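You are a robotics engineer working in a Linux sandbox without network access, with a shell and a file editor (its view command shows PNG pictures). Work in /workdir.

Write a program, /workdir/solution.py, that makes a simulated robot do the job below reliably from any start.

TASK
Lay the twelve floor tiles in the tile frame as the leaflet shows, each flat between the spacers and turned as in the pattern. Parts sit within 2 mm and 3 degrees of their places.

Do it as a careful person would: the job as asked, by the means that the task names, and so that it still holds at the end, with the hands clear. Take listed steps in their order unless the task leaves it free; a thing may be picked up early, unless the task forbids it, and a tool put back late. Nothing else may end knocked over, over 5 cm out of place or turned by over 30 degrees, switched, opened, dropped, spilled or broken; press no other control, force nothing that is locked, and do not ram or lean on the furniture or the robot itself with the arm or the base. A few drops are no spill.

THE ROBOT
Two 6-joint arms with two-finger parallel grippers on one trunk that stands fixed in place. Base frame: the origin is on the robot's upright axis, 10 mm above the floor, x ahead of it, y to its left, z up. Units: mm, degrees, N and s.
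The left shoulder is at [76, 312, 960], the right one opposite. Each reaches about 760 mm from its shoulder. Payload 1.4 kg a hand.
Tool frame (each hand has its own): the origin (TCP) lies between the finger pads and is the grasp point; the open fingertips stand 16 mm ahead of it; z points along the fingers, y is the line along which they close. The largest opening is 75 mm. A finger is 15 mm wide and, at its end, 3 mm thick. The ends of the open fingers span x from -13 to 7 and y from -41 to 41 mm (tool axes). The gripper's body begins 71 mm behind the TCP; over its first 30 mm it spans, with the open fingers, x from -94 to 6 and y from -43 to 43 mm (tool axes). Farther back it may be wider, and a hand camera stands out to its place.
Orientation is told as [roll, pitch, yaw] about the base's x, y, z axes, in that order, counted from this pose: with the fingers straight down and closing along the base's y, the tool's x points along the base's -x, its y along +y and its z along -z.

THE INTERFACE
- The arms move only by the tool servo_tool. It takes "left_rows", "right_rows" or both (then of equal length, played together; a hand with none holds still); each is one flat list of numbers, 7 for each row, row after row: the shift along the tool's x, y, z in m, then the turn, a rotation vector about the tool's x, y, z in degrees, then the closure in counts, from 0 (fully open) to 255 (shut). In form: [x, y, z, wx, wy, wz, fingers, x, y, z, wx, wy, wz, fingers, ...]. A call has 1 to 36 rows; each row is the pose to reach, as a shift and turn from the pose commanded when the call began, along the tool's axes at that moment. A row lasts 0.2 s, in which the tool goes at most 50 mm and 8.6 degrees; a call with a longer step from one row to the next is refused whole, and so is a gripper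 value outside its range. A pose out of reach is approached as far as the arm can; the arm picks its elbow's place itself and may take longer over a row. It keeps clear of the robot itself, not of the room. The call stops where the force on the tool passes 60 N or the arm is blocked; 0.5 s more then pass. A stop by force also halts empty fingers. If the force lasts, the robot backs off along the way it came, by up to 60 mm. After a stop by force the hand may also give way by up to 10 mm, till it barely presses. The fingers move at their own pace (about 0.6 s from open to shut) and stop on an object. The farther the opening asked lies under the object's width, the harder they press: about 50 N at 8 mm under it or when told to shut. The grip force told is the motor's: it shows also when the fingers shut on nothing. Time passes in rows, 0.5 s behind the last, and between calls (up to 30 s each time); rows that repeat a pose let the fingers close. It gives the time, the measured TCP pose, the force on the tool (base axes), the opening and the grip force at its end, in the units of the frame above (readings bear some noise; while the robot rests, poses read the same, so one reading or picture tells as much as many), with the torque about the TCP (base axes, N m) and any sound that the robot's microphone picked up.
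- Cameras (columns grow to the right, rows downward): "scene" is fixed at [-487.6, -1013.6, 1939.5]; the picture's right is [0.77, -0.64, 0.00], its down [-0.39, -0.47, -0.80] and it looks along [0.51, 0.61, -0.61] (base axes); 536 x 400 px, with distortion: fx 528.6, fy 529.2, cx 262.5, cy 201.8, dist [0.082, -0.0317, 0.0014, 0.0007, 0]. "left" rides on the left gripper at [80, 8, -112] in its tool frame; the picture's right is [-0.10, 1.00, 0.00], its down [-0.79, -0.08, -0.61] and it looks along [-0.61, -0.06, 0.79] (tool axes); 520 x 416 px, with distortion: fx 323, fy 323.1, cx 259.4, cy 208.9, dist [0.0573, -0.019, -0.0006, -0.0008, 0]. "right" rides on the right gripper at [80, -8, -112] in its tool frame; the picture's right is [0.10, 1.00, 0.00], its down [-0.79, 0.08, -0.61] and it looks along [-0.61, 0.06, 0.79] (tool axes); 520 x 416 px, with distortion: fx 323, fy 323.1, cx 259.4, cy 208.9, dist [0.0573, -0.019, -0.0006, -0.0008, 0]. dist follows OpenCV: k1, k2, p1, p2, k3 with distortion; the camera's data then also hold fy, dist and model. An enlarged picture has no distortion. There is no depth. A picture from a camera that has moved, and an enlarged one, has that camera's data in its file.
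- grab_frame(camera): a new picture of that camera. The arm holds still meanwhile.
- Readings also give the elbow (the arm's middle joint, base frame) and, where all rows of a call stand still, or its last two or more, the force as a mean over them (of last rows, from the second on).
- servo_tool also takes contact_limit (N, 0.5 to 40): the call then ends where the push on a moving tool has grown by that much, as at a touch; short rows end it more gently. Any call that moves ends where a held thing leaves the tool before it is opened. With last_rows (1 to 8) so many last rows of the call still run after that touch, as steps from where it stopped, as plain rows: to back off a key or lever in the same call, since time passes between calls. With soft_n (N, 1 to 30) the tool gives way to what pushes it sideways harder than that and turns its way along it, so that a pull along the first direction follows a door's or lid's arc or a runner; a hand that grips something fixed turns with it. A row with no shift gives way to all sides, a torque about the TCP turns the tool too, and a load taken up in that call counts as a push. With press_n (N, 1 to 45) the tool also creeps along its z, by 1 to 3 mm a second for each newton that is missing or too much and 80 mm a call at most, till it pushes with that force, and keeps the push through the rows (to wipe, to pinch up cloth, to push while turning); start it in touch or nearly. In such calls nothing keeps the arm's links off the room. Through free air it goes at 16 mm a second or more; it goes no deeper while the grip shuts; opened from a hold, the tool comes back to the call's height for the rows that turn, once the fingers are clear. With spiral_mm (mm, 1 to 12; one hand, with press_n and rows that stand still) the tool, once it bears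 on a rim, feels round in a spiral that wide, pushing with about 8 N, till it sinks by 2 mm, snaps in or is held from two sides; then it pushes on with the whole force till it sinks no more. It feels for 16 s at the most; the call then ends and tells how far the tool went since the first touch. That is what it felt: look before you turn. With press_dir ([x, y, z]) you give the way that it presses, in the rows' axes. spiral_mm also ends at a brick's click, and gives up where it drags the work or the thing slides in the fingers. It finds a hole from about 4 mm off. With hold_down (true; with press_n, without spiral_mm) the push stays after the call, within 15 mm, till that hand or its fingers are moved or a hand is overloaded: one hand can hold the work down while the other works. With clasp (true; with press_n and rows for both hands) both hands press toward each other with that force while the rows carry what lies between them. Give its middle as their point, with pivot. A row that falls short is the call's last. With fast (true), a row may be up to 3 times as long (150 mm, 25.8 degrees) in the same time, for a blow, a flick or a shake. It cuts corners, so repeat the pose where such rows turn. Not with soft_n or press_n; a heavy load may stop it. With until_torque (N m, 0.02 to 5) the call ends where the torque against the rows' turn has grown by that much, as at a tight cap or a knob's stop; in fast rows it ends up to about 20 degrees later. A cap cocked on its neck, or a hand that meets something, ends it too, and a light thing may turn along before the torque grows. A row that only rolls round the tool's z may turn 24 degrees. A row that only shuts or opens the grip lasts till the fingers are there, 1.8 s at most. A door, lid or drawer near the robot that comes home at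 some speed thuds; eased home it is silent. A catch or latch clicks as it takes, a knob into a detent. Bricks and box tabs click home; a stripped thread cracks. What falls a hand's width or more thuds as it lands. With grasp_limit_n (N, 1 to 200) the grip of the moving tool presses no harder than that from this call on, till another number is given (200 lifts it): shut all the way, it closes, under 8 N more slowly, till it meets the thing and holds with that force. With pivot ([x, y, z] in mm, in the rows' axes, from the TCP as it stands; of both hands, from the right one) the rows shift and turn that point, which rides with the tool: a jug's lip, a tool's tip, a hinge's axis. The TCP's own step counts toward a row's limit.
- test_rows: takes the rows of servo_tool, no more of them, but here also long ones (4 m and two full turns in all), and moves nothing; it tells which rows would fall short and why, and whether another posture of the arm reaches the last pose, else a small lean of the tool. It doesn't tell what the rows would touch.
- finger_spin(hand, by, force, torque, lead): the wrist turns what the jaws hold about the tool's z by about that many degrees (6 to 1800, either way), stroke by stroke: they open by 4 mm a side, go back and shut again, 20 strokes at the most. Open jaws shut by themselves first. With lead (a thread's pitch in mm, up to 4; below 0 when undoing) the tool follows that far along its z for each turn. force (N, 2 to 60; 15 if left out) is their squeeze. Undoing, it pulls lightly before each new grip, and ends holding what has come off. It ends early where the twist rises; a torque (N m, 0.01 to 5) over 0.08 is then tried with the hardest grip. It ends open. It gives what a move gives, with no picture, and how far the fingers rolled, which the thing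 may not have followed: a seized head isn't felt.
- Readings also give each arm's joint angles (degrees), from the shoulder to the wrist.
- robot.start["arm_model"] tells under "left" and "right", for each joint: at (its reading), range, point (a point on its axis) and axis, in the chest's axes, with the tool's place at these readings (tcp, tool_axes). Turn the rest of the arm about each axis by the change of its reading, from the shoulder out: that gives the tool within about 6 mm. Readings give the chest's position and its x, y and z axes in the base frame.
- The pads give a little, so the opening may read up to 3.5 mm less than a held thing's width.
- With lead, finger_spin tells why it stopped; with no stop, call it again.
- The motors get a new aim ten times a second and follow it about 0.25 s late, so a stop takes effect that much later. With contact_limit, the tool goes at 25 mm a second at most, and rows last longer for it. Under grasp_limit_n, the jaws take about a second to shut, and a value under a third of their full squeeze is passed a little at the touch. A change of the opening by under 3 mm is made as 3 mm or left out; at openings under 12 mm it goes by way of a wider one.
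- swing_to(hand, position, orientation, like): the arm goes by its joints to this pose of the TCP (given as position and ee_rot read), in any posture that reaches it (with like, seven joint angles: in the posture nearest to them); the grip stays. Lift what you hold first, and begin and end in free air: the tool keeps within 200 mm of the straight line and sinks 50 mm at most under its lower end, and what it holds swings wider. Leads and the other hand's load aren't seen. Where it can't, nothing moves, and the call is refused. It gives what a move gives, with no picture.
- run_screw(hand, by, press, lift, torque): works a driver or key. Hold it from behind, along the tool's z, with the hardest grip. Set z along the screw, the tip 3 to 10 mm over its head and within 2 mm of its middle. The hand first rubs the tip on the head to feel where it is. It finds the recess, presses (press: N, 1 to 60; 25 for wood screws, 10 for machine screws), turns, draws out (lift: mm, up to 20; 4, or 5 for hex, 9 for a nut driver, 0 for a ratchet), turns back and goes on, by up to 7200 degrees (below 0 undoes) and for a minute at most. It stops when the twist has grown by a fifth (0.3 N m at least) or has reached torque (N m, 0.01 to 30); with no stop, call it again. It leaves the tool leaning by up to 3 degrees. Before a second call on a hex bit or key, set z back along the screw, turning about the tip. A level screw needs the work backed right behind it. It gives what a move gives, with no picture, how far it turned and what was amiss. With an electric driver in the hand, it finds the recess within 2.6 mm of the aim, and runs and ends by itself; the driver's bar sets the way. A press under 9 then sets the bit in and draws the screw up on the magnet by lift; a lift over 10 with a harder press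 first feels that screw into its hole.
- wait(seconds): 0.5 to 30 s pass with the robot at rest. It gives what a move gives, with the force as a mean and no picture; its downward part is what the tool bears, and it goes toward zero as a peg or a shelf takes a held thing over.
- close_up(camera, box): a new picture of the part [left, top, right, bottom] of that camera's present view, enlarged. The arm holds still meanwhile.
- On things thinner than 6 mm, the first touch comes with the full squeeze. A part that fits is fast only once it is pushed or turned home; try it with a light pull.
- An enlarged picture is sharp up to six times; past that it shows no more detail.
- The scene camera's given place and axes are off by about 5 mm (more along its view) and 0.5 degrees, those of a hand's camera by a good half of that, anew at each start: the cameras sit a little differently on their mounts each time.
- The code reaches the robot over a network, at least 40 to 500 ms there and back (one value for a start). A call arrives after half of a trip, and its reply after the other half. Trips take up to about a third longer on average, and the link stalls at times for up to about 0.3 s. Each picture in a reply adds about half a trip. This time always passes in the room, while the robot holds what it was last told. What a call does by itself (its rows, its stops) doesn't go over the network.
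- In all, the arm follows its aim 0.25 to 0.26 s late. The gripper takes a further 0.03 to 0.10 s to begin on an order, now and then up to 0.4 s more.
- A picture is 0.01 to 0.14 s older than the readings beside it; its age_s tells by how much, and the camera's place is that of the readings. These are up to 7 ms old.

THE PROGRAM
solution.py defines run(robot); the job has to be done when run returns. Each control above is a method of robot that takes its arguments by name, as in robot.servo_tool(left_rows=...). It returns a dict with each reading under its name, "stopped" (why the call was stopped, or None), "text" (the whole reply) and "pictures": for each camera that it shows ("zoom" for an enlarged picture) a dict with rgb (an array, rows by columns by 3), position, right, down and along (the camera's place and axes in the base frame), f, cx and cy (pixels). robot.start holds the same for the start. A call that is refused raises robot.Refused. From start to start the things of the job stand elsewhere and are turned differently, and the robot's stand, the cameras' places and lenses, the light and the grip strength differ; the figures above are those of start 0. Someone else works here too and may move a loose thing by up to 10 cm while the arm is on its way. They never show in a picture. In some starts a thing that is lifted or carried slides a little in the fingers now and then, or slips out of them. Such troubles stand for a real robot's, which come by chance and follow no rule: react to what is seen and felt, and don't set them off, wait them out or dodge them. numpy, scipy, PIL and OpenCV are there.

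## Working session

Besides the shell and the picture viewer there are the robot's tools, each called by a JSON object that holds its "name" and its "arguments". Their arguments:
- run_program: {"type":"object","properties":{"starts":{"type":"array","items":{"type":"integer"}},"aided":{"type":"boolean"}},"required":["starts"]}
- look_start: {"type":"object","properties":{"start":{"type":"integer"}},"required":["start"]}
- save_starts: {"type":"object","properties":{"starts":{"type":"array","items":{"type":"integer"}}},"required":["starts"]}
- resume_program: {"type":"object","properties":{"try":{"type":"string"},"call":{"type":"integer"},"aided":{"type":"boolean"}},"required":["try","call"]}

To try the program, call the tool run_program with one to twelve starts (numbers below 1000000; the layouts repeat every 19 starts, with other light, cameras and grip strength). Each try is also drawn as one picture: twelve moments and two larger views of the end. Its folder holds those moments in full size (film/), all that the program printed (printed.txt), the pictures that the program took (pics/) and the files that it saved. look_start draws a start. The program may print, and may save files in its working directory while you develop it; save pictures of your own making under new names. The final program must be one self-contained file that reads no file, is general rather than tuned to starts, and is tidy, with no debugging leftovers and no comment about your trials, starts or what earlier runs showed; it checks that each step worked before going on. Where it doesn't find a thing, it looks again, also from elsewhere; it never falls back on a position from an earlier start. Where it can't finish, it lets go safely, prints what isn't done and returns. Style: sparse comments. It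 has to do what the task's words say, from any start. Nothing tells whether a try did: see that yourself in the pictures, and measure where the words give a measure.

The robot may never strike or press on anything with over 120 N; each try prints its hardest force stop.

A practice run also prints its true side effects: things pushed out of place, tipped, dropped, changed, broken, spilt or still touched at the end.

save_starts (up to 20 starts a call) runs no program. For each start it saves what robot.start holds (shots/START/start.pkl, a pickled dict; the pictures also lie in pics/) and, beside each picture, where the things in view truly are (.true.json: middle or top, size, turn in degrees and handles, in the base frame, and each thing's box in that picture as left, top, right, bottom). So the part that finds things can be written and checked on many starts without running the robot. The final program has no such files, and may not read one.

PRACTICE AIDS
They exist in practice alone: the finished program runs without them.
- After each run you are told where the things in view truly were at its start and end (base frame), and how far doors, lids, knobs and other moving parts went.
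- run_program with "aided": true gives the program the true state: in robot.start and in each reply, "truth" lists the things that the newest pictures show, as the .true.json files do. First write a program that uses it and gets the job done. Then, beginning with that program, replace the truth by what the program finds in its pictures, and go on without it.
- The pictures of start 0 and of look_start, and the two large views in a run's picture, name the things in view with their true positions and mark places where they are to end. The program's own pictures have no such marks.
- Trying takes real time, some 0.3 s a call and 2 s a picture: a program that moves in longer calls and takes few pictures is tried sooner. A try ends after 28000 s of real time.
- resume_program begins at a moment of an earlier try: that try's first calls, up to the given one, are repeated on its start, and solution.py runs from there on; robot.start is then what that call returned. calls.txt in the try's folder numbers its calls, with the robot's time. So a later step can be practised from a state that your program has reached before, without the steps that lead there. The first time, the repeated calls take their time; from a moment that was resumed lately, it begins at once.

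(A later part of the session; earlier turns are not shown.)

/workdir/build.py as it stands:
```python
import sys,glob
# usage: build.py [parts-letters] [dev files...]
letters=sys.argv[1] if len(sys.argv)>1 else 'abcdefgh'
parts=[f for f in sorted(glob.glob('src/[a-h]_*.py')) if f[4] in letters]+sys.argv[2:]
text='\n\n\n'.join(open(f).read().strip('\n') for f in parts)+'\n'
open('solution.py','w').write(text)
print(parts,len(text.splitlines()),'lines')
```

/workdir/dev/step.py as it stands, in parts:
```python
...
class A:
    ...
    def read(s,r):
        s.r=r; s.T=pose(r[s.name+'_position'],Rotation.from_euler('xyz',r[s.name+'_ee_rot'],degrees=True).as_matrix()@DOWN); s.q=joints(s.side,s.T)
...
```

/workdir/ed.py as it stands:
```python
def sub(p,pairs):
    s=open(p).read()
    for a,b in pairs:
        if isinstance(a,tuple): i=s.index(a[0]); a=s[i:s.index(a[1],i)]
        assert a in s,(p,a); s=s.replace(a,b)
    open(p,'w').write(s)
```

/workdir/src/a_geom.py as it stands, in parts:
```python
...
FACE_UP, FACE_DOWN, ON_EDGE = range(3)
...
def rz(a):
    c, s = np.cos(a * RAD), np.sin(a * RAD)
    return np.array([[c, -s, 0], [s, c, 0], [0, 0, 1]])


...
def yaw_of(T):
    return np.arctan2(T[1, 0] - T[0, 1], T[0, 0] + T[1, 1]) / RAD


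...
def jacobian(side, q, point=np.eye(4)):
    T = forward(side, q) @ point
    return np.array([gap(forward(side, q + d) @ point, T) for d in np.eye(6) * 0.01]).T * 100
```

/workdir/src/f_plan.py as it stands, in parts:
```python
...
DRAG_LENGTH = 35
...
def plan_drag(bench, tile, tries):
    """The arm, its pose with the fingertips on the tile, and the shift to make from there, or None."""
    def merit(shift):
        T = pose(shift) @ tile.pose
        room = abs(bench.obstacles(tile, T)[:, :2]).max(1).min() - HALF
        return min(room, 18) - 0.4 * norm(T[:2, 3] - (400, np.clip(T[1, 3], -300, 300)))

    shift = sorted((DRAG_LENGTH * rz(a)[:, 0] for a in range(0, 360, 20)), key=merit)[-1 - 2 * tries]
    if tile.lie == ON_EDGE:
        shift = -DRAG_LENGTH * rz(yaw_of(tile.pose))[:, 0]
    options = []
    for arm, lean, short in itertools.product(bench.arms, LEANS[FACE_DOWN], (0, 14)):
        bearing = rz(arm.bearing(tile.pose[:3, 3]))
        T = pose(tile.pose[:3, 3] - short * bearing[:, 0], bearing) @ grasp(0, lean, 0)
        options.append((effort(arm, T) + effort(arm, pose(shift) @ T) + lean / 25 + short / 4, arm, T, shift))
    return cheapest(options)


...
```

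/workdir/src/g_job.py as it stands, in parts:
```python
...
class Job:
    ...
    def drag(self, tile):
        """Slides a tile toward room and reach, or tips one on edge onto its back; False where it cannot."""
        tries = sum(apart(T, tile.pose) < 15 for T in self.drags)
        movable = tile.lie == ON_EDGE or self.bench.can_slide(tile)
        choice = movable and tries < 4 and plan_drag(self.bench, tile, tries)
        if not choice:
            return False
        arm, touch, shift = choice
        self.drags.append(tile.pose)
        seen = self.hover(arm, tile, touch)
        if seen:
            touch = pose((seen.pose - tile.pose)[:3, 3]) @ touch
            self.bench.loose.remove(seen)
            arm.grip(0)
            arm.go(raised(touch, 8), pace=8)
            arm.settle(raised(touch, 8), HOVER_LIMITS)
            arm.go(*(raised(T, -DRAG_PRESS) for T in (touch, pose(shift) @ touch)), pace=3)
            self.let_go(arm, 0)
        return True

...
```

{"name": "run_program", "arguments": {"starts": [10,11,12,13,14,15,16,17,18]}}

```text
start 10: the program ran to its end; ended at 2219 s after 1194 calls; force stops 0; side effects: none; picture: runs/035_start10/film.png
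truly, at the start (base frame, mm): tile frame middle [509.0, 154.0, 757.0], turned 16.0 degrees; red corner tile middle [550.0, -104.0, 767.0], turned -6.0 degrees; blue border tile middle [471.0, 513.0, 767.0], turned -91.0 degrees; blue border tile middle [545.0, -186.0, 767.0], turned 178.0 degrees; red corner tile middle [459.0, 592.0, 767.0], turned -177.0 degrees; blue border tile middle [469.0, 431.0, 767.0], turned -90.0 degrees; yellow centre tile middle [540.0, -267.0, 767.0], turned -6.0 degrees; yellow centre tile middle [553.0, 511.0, 767.0], turned -1.0 degrees; blue border tile middle [468.0, -99.0, 767.0], turned 88.0 degrees; red corner tile middle [458.0, -262.0, 767.0], turned -95.0 degrees; blue border tile middle [554.0, 593.0, 767.0], turned 180.0 degrees; blue border tile middle [463.0, -181.0, 767.0], turned -6.0 degrees; red corner tile middle [551.0, 429.0, 767.0], turned -1.0 degrees; second tile board middle [504.0, -183.0, 753.0], turned -94.0 degrees; first tile board middle [512.0, 512.0, 753.0], turned -91.0 degrees
truly, at the end (base frame, mm): tile frame middle [509.0, 153.0, 757.0], turned 16.0 degrees; red corner tile middle [417.0, 183.0, 770.0], turned 16.0 degrees; blue border tile middle [498.0, 94.0, 770.0], turned -164.0 degrees; blue border tile middle [433.0, 131.0, 770.0], turned 106.0 degrees; red corner tile middle [600.0, 124.0, 770.0], turned -164.0 degrees; blue border tile middle [549.0, 110.0, 770.0], turned -164.0 degrees; yellow centre tile middle [483.0, 147.0, 770.0], turned 16.0 degrees; yellow centre tile middle [535.0, 161.0, 770.0], turned -164.0 degrees; blue border tile middle [586.0, 176.0, 770.0], turned -74.0 degrees; red corner tile middle [571.0, 227.0, 770.0], turned -74.0 degrees; blue border tile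 middle [468.0, 197.0, 770.0], turned 16.0 degrees; blue border tile middle [520.0, 213.0, 770.0], turned 16.0 degrees; red corner tile middle [447.0, 80.0, 770.0], turned 106.0 degrees; first tile board middle [512.0, 512.0, 753.0], turned -91.0 degrees; second tile board middle [504.0, -184.0, 753.0], turned -93.0 degrees
TOSS 205
Setback: tossed.
TOSS 673
Setback: tossed.
TOSS 984
Setback: tossed.
Setback: left arm: stopped in row 22 (left hand): the held thing left the tool; the commanded pose is now the measured one.
All twelve tiles are laid.

start 11: the program ran to its end; ended at 1449 s after 787 calls; force stops 0; side effects: none; picture: runs/035_start11/film.png
truly, at the start (base frame, mm): tile frame middle [461.0, 85.0, 748.0], turned -90.0 degrees; red corner tile middle [469.0, -186.0, 758.0], turned -3.0 degrees; blue border tile middle [449.0, 396.0, 758.0], turned -98.0 degrees; blue border tile middle [468.0, -268.0, 758.0], turned -179.0 degrees; red corner tile middle [460.0, 478.0, 758.0], turned -9.0 degrees; blue border tile middle [438.0, 315.0, 758.0], turned -97.0 degrees; yellow centre tile middle [470.0, -368.0, 758.0], turned 159.0 degrees; yellow centre tile middle [530.0, 385.0, 758.0], turned -8.0 degrees; blue border tile middle [393.0, -168.0, 758.0], turned 43.0 degrees; red corner tile middle [385.0, -349.0, 758.0], turned -92.0 degrees; blue border tile middle [541.0, 467.0, 758.0], turned 173.0 degrees; blue border tile middle [386.0, -267.0, 758.0], turned -3.0 degrees; red corner tile middle [519.0, 304.0, 758.0], turned -8.0 degrees; second tile board middle [427.0, -268.0, 744.0], turned -91.0 degrees; first tile board middle [489.0, 391.0, 744.0], turned -98.0 degrees; tile leaflet middle [719.0, -99.0,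 870.0], turned -97.0 degrees
truly, at the end (base frame, mm): tile frame middle [461.0, 85.0, 748.0], turned -90.0 degrees; red corner tile middle [407.0, 6.0, 761.0], turned 90.0 degrees; blue border tile middle [514.0, 59.0, 761.0], turned -90.0 degrees; blue border tile middle [460.0, 5.0, 761.0], turned 180.0 degrees; red corner tile middle [516.0, 165.0, 761.0], turned -90.0 degrees; blue border tile middle [515.0, 112.0, 761.0], turned -90.0 degrees; yellow centre tile middle [461.0, 112.0, 761.0], turned -90.0 degrees; yellow centre tile middle [462.0, 60.0, 761.0], turned 90.0 degrees; blue border tile middle [407.0, 59.0, 761.0], turned 90.0 degrees; red corner tile middle [514.0, 5.0, 761.0], turned 180.0 degrees; blue border tile middle [462.0, 165.0, 761.0], turned 0.0 degrees; blue border tile middle [408.0, 113.0, 761.0], turned 90.0 degrees; red corner tile middle [408.0, 166.0, 761.0], turned 0.0 degrees; first tile board middle [489.0, 391.0, 744.0], turned -98.0 degrees; second tile board middle [427.0, -268.0, 744.0], turned -91.0 degrees
TOSS 115
Setback: tossed.
TOSS 327
Setback: tossed.
TOSS 632
Setback: tossed.
All twelve tiles are laid.

start 12: the program ran to its end; ended at 2216 s after 989 calls; force stops 0; side effects: none; picture: runs/035_start12/film.png
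truly, at the start (base frame, mm): tile frame middle [521.0, 147.0, 751.0], turned 95.0 degrees; red corner tile middle [477.0, -89.0, 760.0], turned 112.0 degrees; blue border tile middle [432.0, 522.0, 760.0], turned -90.0 degrees; blue border tile middle [483.0, -167.0, 760.0], turned -76.0 degrees; red corner tile middle [432.0, 604.0, 760.0], turned -1.0 degrees; blue border tile middle [433.0, 440.0, 760.0], turned -89.0 degrees; yellow centre tile middle [506.0, -236.0, 760.0], turned 6.0 degrees; yellow centre tile middle [514.0, 522.0, 760.0], turned 0.0 degrees; blue border tile middle [402.0, -84.0, 760.0], turned 100.0 degrees; red corner tile middle [419.0, -263.0, 760.0], turned 8.0 degrees; blue border tile middle [514.0, 604.0, 760.0], turned -179.0 degrees; blue border tile middle [413.0, -165.0, 760.0], turned 6.0 degrees; red corner tile middle [515.0, 440.0, 760.0], turned 0.0 degrees; second tile board middle [454.0, -160.0, 746.0], turned -82.0 degrees
truly, at the end (base frame, mm): tile frame middle [521.0, 147.0, 751.0], turned 94.0 degrees; red corner tile middle [579.0, 71.0, 763.0], turned -176.0 degrees; blue border tile middle [572.0, 178.0, 763.0], turned -86.0 degrees; blue border tile middle [465.0, 170.0, 763.0], turned 94.0 degrees; red corner tile middle [461.0, 222.0, 763.0], turned 4.0 degrees; blue border tile middle [576.0, 126.0, 763.0], turned -85.0 degrees; yellow centre tile middle [519.0, 174.0, 763.0], turned -86.0 degrees; yellow centre tile middle [522.0, 122.0, 763.0], turned 94.0 degrees; blue border tile middle [528.0, 68.0, 763.0], turned -176.0 degrees; red corner tile middle [473.0, 63.0, 763.0], turned 94.0 degrees; blue border tile middle [515.0, 227.0, 763.0], turned 4.0 degrees; blue border tile middle [470.0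, 117.0, 763.0], turned 94.0 degrees; red corner tile middle [568.0, 231.0, 763.0], turned -86.0 degrees; first tile board middle [473.0, 522.0, 746.0], turned -90.0 degrees; second tile board middle [454.0, -160.0, 746.0], turned -82.0 degrees
TOSS 502
Setback: tossed.
TOSS 636
Setback: tossed.
TOSS 850
Setback: tossed.
All twelve tiles are laid.

start 13: the program ran to its end; ended at 1774 s after 983 calls; force stops 0; side effects: none; picture: runs/035_start13/film.png
truly, at the start (base frame, mm): tile frame middle [463.0, 155.0, 749.0], turned 91.0 degrees; red corner tile middle [574.0, -38.0, 759.0], turned -63.0 degrees; blue border tile middle [387.0, 496.0, 759.0], turned -87.0 degrees; blue border tile middle [575.0, -118.0, 759.0], turned -170.0 degrees; red corner tile middle [383.0, 578.0, 759.0], turned 2.0 degrees; blue border tile middle [391.0, 414.0, 759.0], turned -86.0 degrees; yellow centre tile middle [586.0, -199.0, 759.0], turned 6.0 degrees; yellow centre tile middle [458.0, 507.0, 759.0], turned 17.0 degrees; blue border tile middle [482.0, -48.0, 759.0], turned 100.0 degrees; red corner tile middle [505.0, -211.0, 759.0], turned -83.0 degrees; blue border tile middle [465.0, 582.0, 759.0], turned -176.0 degrees; blue border tile middle [503.0, -138.0, 759.0], turned -73.0 degrees; red corner tile middle [473.0, 418.0, 759.0], turned 3.0 degrees; first tile board middle [428.0, 498.0, 745.0], turned -87.0 degrees; green plug middle [358.0, 888.0, 757.0], turned -175.0 degrees
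truly, at the end (base frame, mm): tile frame middle [463.0, 155.0, 749.0], turned 91.0 degrees; red corner tile middle [408.0, 234.0, 762.0], turned 1.0 degrees; blue border tile middle [517.0, 183.0, 762.0], turned -89.0 degrees; blue border tile middle [410.0, 180.0, 762.0], turned 91.0 degrees; red corner tile middle [516.0, 235.0, 762.0], turned -89.0 degrees; blue border tile middle [517.0, 130.0, 762.0], turned -89.0 degrees; yellow centre tile middle [464.0, 182.0, 762.0], turned -89.0 degrees; yellow centre tile middle [465.0, 129.0, 762.0], turned 91.0 degrees; blue border tile middle [461.0, 234.0, 762.0], turned 1.0 degrees; red corner tile middle [411.0, 74.0, 762.0], turned 91.0 degrees; blue border tile middle [464.0, 75.0, 762.0], turned -179.0 degrees; blue border tile middle [410.0, 127.0, 762.0], turned 91.0 degrees; red corner tile middle [518.0, 77.0, 762.0], turned -179.0 degrees; first tile board middle [428.0, 498.0, 745.0], turned -87.0 degrees
TOSS 509
Setback: tossed.
TOSS 690
Setback: tossed.
TOSS 839
Setback: tossed.
All twelve tiles are laid.

start 14: the program ran to its end; ended at 1810 s after 1003 calls; force stops 0; side effects: none; picture: runs/035_start14/film.png
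truly, at the start (base frame, mm): tile frame middle [475.0, 189.0, 752.0], turned 69.0 degrees; red corner tile middle [553.0, -97.0, 761.0], turned -6.0 degrees; blue border tile middle [404.0, 498.0, 761.0], turned -84.0 degrees; blue border tile middle [557.0, -168.0, 761.0], turned 18.0 degrees; red corner tile middle [413.0, 598.0, 761.0], turned -82.0 degrees; blue border tile middle [412.0, 417.0, 761.0], turned -83.0 degrees; yellow centre tile middle [541.0, -261.0, 761.0], turned -6.0 degrees; yellow centre tile middle [485.0, 507.0, 761.0], turned 6.0 degrees; blue border tile middle [472.0, -91.0, 761.0], turned 88.0 degrees; red corner tile middle [466.0, -246.0, 761.0], turned -148.0 degrees; blue border tile middle [477.0, 588.0, 761.0], turned -173.0 degrees; blue border tile middle [466.0, -173.0, 761.0], turned -6.0 degrees; red corner tile middle [494.0, 425.0, 761.0], turned 6.0 degrees; first tile board middle [445.0, 502.0, 747.0], turned -84.0 degrees; second tile board middle [506.0, -176.0, 747.0], turned -94.0 degrees
truly, at the end (base frame, mm): tile frame middle [476.0, 189.0, 752.0], turned 69.0 degrees; red corner tile middle [455.0, 282.0, 764.0], turned -21.0 degrees; blue border tile middle [535.0, 194.0, 764.0], turned -111.0 degrees; blue border tile middle [416.0, 183.0, 764.0], turned 69.0 degrees; red corner tile middle [555.0, 244.0, 764.0], turned -111.0 degrees; blue border tile middle [517.0, 145.0, 764.0], turned -111.0 degrees; yellow centre tile middle [467.0, 164.0, 764.0], turned 69.0 degrees; yellow centre tile middle [486.0, 213.0, 764.0], turned -111.0 degrees; blue border tile middle [448.0, 114.0, 764.0], turned 159.0 degrees; red corner tile middle [397.0, 133.0, 764.0], turned 69.0 degrees; blue border tile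 middle [503.0, 263.0, 764.0], turned -21.0 degrees; blue border tile middle [435.0, 232.0, 764.0], turned 69.0 degrees; red corner tile middle [497.0, 95.0, 764.0], turned 159.0 degrees; first tile board middle [445.0, 502.0, 747.0], turned -84.0 degrees; second tile board middle [506.0, -176.0, 747.0], turned -94.0 degrees
TOSS 132
Setback: tossed.
Setback: left arm: stopped in row 8 (left hand): the held thing left the tool; the commanded pose is now the measured one.
TOSS 379
Setback: tossed.
TOSS 491
Setback: tossed.
Setback: right arm: stopped in row 12 (right hand): the held thing left the tool; the commanded pose is now the measured one.
Setback: right arm: stopped in row 6 (right hand): the held thing left the tool; the commanded pose is now the measured one.
All twelve tiles are laid.

start 15: the program ran to its end; ended at 1914 s after 999 calls; force stops 0; side effects: none; picture: runs/035_start15/film.png
truly, at the start (base frame, mm): tile frame middle [458.0, 132.0, 751.0], turned 175.0 degrees; red corner tile middle [520.0, -128.0, 761.0], turned -13.0 degrees; blue border tile middle [380.0, 504.0, 761.0], turned -89.0 degrees; blue border tile middle [505.0, -208.0, 761.0], turned 171.0 degrees; red corner tile middle [384.0, 574.0, 761.0], turned 85.0 degrees; blue border tile middle [387.0, 405.0, 761.0], turned -125.0 degrees; yellow centre tile middle [501.0, -298.0, 761.0], turned -172.0 degrees; yellow centre tile middle [462.0, 506.0, 761.0], turned 1.0 degrees; blue border tile middle [439.0, -113.0, 761.0], turned 81.0 degrees; red corner tile middle [413.0, -283.0, 761.0], turned 95.0 degrees; blue border tile middle [461.0, 588.0, 761.0], turned -178.0 degrees; blue border tile middle [424.0, -193.0, 761.0], turned -13.0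 degrees; red corner tile middle [464.0, 424.0, 761.0], turned 1.0 degrees; first tile board middle [421.0, 505.0, 747.0], turned -89.0 degrees; second tile board middle [465.0, -201.0, 747.0], turned -101.0 degrees
truly, at the end (base frame, mm): tile frame middle [458.0, 132.0, 751.0], turned 175.0 degrees; red corner tile middle [374.0, 84.0, 764.0], turned 85.0 degrees; blue border tile middle [437.0, 187.0, 764.0], turned -5.0 degrees; blue border tile middle [481.0, 76.0, 764.0], turned 175.0 degrees; red corner tile middle [543.0, 178.0, 764.0], turned -95.0 degrees; blue border tile middle [490.0, 182.0, 764.0], turned -5.0 degrees; yellow centre tile middle [433.0, 133.0, 764.0], turned -4.0 degrees; yellow centre tile middle [486.0, 129.0, 764.0], turned 175.0 degrees; blue border tile middle [379.0, 138.0, 764.0], turned 85.0 degrees; red corner tile middle [534.0, 72.0, 764.0], turned 175.0 degrees; blue border tile middle [539.0, 126.0, 764.0], turned -95.0 degrees; blue border tile middle [428.0, 80.0, 764.0], turned 175.0 degrees; red corner tile middle [383.0, 191.0, 764.0], turned -5.0 degrees; first tile board middle [421.0, 505.0, 747.0], turned -89.0 degrees; second tile board middle [465.0, -201.0, 747.0], turned -100.0 degrees
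truly, parts that move: brown sample box right front ear turns from 90 (shut) to 0 (open) degrees: -0 at the start, -0 to -0 on the way, -0 at the end; brown sample box right side turns from 90 (shut) to 0 (open) degrees: 0 at the start, 0 to 0 on the way, 0 at the end
TOSS 269
Setback: tossed.
TOSS 444
Setback: tossed.
TOSS 798
Setback: tossed.
All twelve tiles are laid.

start 16: the program ran to its end; ended at 1483 s after 810 calls; force stops 0; side effects: none; picture: runs/035_start16/film.png
truly, at the start (base frame, mm): tile frame middle [472.0, 68.0, 751.0], turned -66.0 degrees; red corner tile middle [463.0, -189.0, 761.0], turned -65.0 degrees; blue border tile middle [425.0, 390.0, 761.0], turned -11.0 degrees; blue border tile middle [443.0, -290.0, 761.0], turned 169.0 degrees; red corner tile middle [444.0, 479.0, 761.0], turned 56.0 degrees; blue border tile middle [427.0, 300.0, 761.0], turned -95.0 degrees; yellow centre tile middle [433.0, -375.0, 761.0], turned -146.0 degrees; yellow centre tile middle [517.0, 373.0, 761.0], turned -6.0 degrees; blue border tile middle [381.0, -192.0, 761.0], turned 79.0 degrees; red corner tile middle [342.0, -375.0, 761.0], turned -164.0 degrees; blue border tile middle [525.0, 455.0, 761.0], turned 175.0 degrees; blue border tile middle [382.0, -262.0, 761.0], turned -114.0 degrees; red corner tile middle [509.0, 292.0, 761.0], turned -6.0 degrees; second tile board middle [403.0, -281.0, 747.0], turned -103.0 degrees; first tile board middle [476.0, 377.0, 747.0], turned -96.0 degrees
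truly, at the end (base frame, mm): tile frame middle [472.0, 68.0, 751.0], turned -66.0 degrees; red corner tile middle [456.0, -27.0, 764.0], turned 114.0 degrees; blue border tile middle [440.0, 141.0, 764.0], turned 24.0 degrees; blue border tile middle [506.0, -5.0, 764.0], turned -156.0 degrees; red corner tile middle [488.0, 163.0, 764.0], turned -66.0 degrees; blue border tile middle [510.0, 114.0, 764.0], turned -66.0 degrees; yellow centre tile middle [462.0, 92.0, 764.0], turned -66.0 degrees; yellow centre tile middle [484.0, 44.0, 764.0], turned 114.0 degrees; blue border tile middle [412.0, 70.0, 764.0], turned 114.0 degrees; red corner tile middle [390.0, 118.0, 764.0], turned 24.0 degrees; blue border tile middle [434.0, 22.0, 764.0], turned 114.0 degrees; blue border tile middle [530.0, 66.0, 764.0], turned -66.0 degrees; red corner tile middle [554.0, 16.0, 764.0], turned -156.0 degrees; first tile board middle [476.0, 378.0, 747.0], turned -96.0 degrees; second tile board middle [403.0, -281.0, 747.0], turned -103.0 degrees
TOSS 186
Setback: tossed.
TOSS 506
Setback: tossed.
TOSS 569
Setback: tossed.
All twelve tiles are laid.

start 17: the program ran to its end; ended at 2334 s after 1112 calls; force stops 0; side effects: none; picture: runs/035_start17/film.png
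truly, at the start (base frame, mm): tile frame middle [460.0, -7.0, 752.0], turned -92.0 degrees; red corner tile middle [464.0, -252.0, 762.0], turned -9.0 degrees; blue border tile middle [450.0, 333.0, 762.0], turned -96.0 degrees; blue border tile middle [440.0, -319.0, 762.0], turned -96.0 degrees; red corner tile middle [459.0, 415.0, 762.0], turned -7.0 degrees; blue border tile middle [429.0, 260.0, 762.0], turned -5.0 degrees; yellow centre tile middle [445.0, -415.0, 762.0], turned -9.0 degrees; yellow centre tile middle [537.0, 311.0, 762.0], turned -164.0 degrees; blue border tile middle [382.0, -243.0, 762.0], turned 85.0 degrees; red corner tile middle [364.0, -406.0, 762.0], turned -98.0 degrees; blue border tile middle [540.0, 407.0, 762.0], turned 175.0 degrees; blue border tile middle [373.0, -324.0, 762.0], turned -9.0 degrees; red corner tile middle [523.0, 243.0, 762.0], turned -6.0 degrees; first tile board middle [491.0, 329.0, 748.0], turned -96.0 degrees; second tile board middle [414.0, -329.0, 748.0], turned -97.0 degrees; green plug middle [511.0, 715.0, 760.0], turned -168.0 degrees
truly, at the end (base frame, mm): tile frame middle [460.0, -7.0, 752.0], turned -92.0 degrees; red corner tile middle [410.0, 75.0, 765.0], turned -2.0 degrees; blue border tile middle [515.0, 18.0, 765.0], turned -92.0 degrees; blue border tile middle [407.0, 22.0, 765.0], turned 88.0 degrees; red corner tile middle [516.0, 71.0, 765.0], turned -92.0 degrees; blue border tile middle [513.0, -35.0, 765.0], turned -92.0 degrees; yellow centre tile middle [458.0, -34.0, 765.0], turned 88.0 degrees; yellow centre tile middle [462.0, 19.0, 765.0], turned -92.0 degrees; blue border tile middle [463.0, 73.0, 765.0], turned -2.0 degrees; red corner tile middle [510.0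, -89.0, 765.0], turned 178.0 degrees; blue border tile middle [405.0, -32.0, 765.0], turned 88.0 degrees; blue border tile middle [457.0, -87.0, 765.0], turned 178.0 degrees; red corner tile middle [403.0, -84.0, 765.0], turned 88.0 degrees; second tile board middle [414.0, -329.0, 748.0], turned -97.0 degrees; first tile board middle [491.0, 329.0, 748.0], turned -96.0 degrees; green plug middle [511.0, 715.0, 760.0], turned -168.0 degrees
TOSS 221
Setback: tossed.
Setback: right arm: stopped in row 7 (right hand): the held thing left the tool; the commanded pose is now the measured one.
TOSS 376
Setback: tossed.
Setback: left arm: stopped in row 6 (left hand): the held thing left the tool; the commanded pose is now the measured one.
Setback: left arm: stopped in row 9 (left hand): the held thing left the tool; the commanded pose is now the measured one.
Setback: right arm: stopped in row 1 (right hand): the held thing left the tool; the commanded pose is now the measured one.
All twelve tiles are laid.

start 18: the program ran to its end; ended at 2052 s after 1016 calls; force stops 0; side effects: none; picture: runs/035_start18/film.png
truly, at the start (base frame, mm): tile frame middle [482.0, 135.0, 747.0], turned -114.0 degrees; red corner tile middle [554.0, -160.0, 756.0], turned -17.0 degrees; blue border tile middle [455.0, 444.0, 756.0], turned -91.0 degrees; blue border tile middle [533.0, -239.0, 756.0], turned 167.0 degrees; red corner tile middle [456.0, 526.0, 756.0], turned -2.0 degrees; blue border tile middle [454.0, 362.0, 756.0], turned -90.0 degrees; yellow centre tile middle [512.0, -319.0, 756.0], turned -17.0 degrees; yellow centre tile middle [537.0, 443.0, 756.0], turned -1.0 degrees; blue border tile middle [465.0, -125.0, 756.0], turned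 172.0 degrees; red corner tile middle [419.0, -289.0, 756.0], turned -160.0 degrees; blue border tile middle [538.0, 525.0, 756.0], turned -180.0 degrees; blue border tile middle [454.0, -218.0, 756.0], turned -17.0 degrees; red corner tile middle [536.0, 361.0, 756.0], turned -1.0 degrees; first tile board middle [496.0, 443.0, 742.0], turned -91.0 degrees; second tile board middle [494.0, -229.0, 742.0], turned -105.0 degrees
truly, at the end (base frame, mm): tile frame middle [482.0, 135.0, 747.0], turned -114.0 degrees; red corner tile middle [400.0, 83.0, 759.0], turned 66.0 degrees; blue border tile middle [542.0, 137.0, 759.0], turned -114.0 degrees; blue border tile middle [450.0, 61.0, 759.0], turned 156.0 degrees; red corner tile middle [562.0, 187.0, 759.0], turned -114.0 degrees; blue border tile middle [520.0, 89.0, 759.0], turned -114.0 degrees; yellow centre tile middle [493.0, 158.0, 759.0], turned -114.0 degrees; yellow centre tile middle [472.0, 111.0, 759.0], turned 66.0 degrees; blue border tile middle [443.0, 181.0, 759.0], turned 66.0 degrees; red corner tile middle [465.0, 229.0, 759.0], turned -24.0 degrees; blue border tile middle [514.0, 207.0, 759.0], turned -24.0 degrees; blue border tile middle [422.0, 132.0, 759.0], turned 66.0 degrees; red corner tile middle [499.0, 41.0, 759.0], turned 156.0 degrees; first tile board middle [496.0, 443.0, 742.0], turned -91.0 degrees; second tile board middle [494.0, -229.0, 742.0], turned -105.0 degrees
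TOSS 121
Setback: tossed.
TOSS 386
Setback: tossed.
Setback: the fingers do not get round the tile.
TOSS 597
Setback: tossed.
All twelve tiles are laid.
```

```bash
cd /workdir; for s in 10 11 12 13 14 15 16 17 18; do echo "== $s"; grep -E "FORCED|identify|plan_roll|plan_drag|Traceback|hover None" runs/035_start$s/trace.txt | tr -s ' ' | cut -c1-100 | head -20; done
```

```text
== 10
[ 686] -> identify red1<[484.50 296.63 762.62] y-88.7 t1.7> 0.96
[ 686] -> plan_roll ((L, 0, 42), <[341.98 8.90 773.99] y60.0 t85.0>)
[ 723] -> identify red2<[340.08 1.77 797.42] y-119.8 t0.4> 0.94
[ 733] FORCED topple
[ 733] -> plan_drag (L, <[340.08 1.77 813.42] y0.0 t180.0>, [17.40 30.37 -0.00])
[ 997] -> identify red1<[492.38 -50.39 768.52] y-164.3 t16.9> 0.93
[ 997] -> plan_roll ((R, 3, 42), <[346.06 -95.70 773.55] y15.0 t85.0>)
[1035] -> identify red2<[346.40 -88.41 793.51] y105.3 t0.3> 0.86
[1042] -> plan_roll ((R, 0, -30), <[349.51 -5.94 772.14] y120.0 t70.0>)
== 11
== 12
[ 522] -> hover None
[ 650] -> identify red2<[ 444.27 -122.79 799.98] y149.7 t19.0> 0.89
[ 650] FORCED topple
[ 650] -> plan_drag (R, <[ 444.27 -122.79 815.98] y0.0 t180.0>, [ 30.22 -17.66 -0.00])
== 13
[ 522] -> identify blue2<[456.45 162.81 820.98] y-116.6 t0.4> 0.74
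[ 522] FORCED topple
[ 522] -> plan_drag (L, <[456.45 162.81 836.98] y0.0 t180.0>, [15.65 31.31 -0.00])
[ 548] -> identify blue2<[472.28 192.53 820.57] y-118.4 t0.5> 0.83
[ 548] -> plan_roll ((L, 0, -30), <[397.51 -86.06 764.62] y-120.0 t70.0>)
== 14
[ 146] -> identify red1<[550.79 345.94 756.70] y-155.7 t1.0> 0.89
[ 146] -> plan_roll ((L, 1, 38), <[341.98 8.90 768.93] y-30.0 t85.0>)
[ 175] -> identify red1<[551.39 348.33 757.34] y-156.8 t1.7> 0.86
[ 175] -> plan_roll ((L, 2, 38), <[341.98 8.90 768.93] y-120.0 t85.0>)
[ 266] -> hover None
== 15
== 16
== 17
[ 302] -> hover None
== 18
[ 489] -> hover None
```

```bash
cd /workdir; python3 - <<'E'
from ed import sub
sub('src/f_plan.py',[('''    if tile.lie == ON_EDGE:
        shift = -DRAG_LENGTH * rz(yaw_of(tile.pose))[:, 0]
''','')])
sub('src/g_job.py',[('''"""Slides a tile toward room and reach, or tips one on edge onto its back; False where it cannot."""''','''"""Draws a tile under the fingertips toward room and reach; False where it cannot."""''')])
sub('src/a_geom.py',[('''for d in np.eye(6) * 0.01]).T * 100
''','''for d in np.eye(6) * 0.01]).T * 100
''')])
E
python3 build.py abcdefg; awk 'length>120{print FILENAME": "FNR": "length}' solution.py; python3 -m pyflakes solution.py 2>&1 | head; python3 - <<'E'
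import ast,re,collections
s=open('/workdir/solution.py').read(); t=ast.parse(s)
names=set()
for n in ast.walk(t):
    if isinstance(n,(ast.FunctionDef,ast.ClassDef)): names.add(n.name)
    if isinstance(n,ast.Name) and isinstance(n.ctx,ast.Store): names.add(n.id)
    if isinstance(n,ast.Attribute) and isinstance(n.ctx,ast.Store): names.add(n.attr)
    if isinstance(n,ast.arg): names.add(n.arg)
loads=collections.Counter([n.id for n in ast.walk(t) if isinstance(n,ast.Name) and isinstance(n.ctx,ast.Load)]+[n.attr for n in ast.walk(t) if isinstance(n,ast.Attribute) and isinstance(n.ctx,ast.Load)])
print('unused',[n for n in names if not loads[n]])
for f in ast.walk(t):
    if isinstance(f,ast.FunctionDef):
        st={n.id for n in ast.walk(f) if isinstance(n,ast.Name) and isinstance(n.ctx,ast.Store)}|{a.arg for a in f.args.args}
        ld={n.id for n in ast.walk(f) if isinstance(n,ast.Name) and isinstance(n.ctx,ast.Load)}
        if st-ld-{'_','self'}: print(f.name,st-ld)
E
grep -n -E "open\(|pickle|truth|print\(" solution.py; grep -n "#" solution.py
```

```text
['src/a_geom.py', 'src/b_arm.py', 'src/c_shapes.py', 'src/d_vision.py', 'src/e_bench.py', 'src/f_plan.py', 'src/g_job.py'] 1555 lines
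python3.13: No module named pyflakes
unused ['_', '__init__', 'run']
1542:                print(f"Setback: {setback}.")
1551:        print("Not laid, or not seen to be seated: " + "; ".join(undone) if undone else "All twelve tiles are laid.")
15:# ---------------------------------------------------------------- poses
80:# ---------------------------------------------------------------- the arms
343:# ---------------------------------------------------------------- shapes
344:# A tile's origin is the middle of its top, with x toward the middle of the pattern.
345:# An upset tile's origin is the middle of its uppermost side; on edge, its face looks along x.
346:# The frame's origin is the middle of the rim's top, with x along the long rows.
519:# ---------------------------------------------------------------- seeing
865:# ---------------------------------------------------------------- what is known of the bench
1007:# ---------------------------------------------------------------- planning
1013:# By how much an upset tile may be rolled about the fingers' line, and at what cost.
1085:            # With the fingers' line toward the shoulder, the hand can lean far to either side.
1118:# ---------------------------------------------------------------- the job
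1140:    # ---- getting about
1177:    # ---- finding things
1295:    # ---- handling a tile
1467:    # ---- the whole job
```

```bash
cd /workdir; cp solution.py solution_v2.py; rm -rf src_bak7; cp -r src src_bak7; md5sum solution.py
```

```text
fce76ea2f07ca5f87133eb8fafb4491c  solution.py
```

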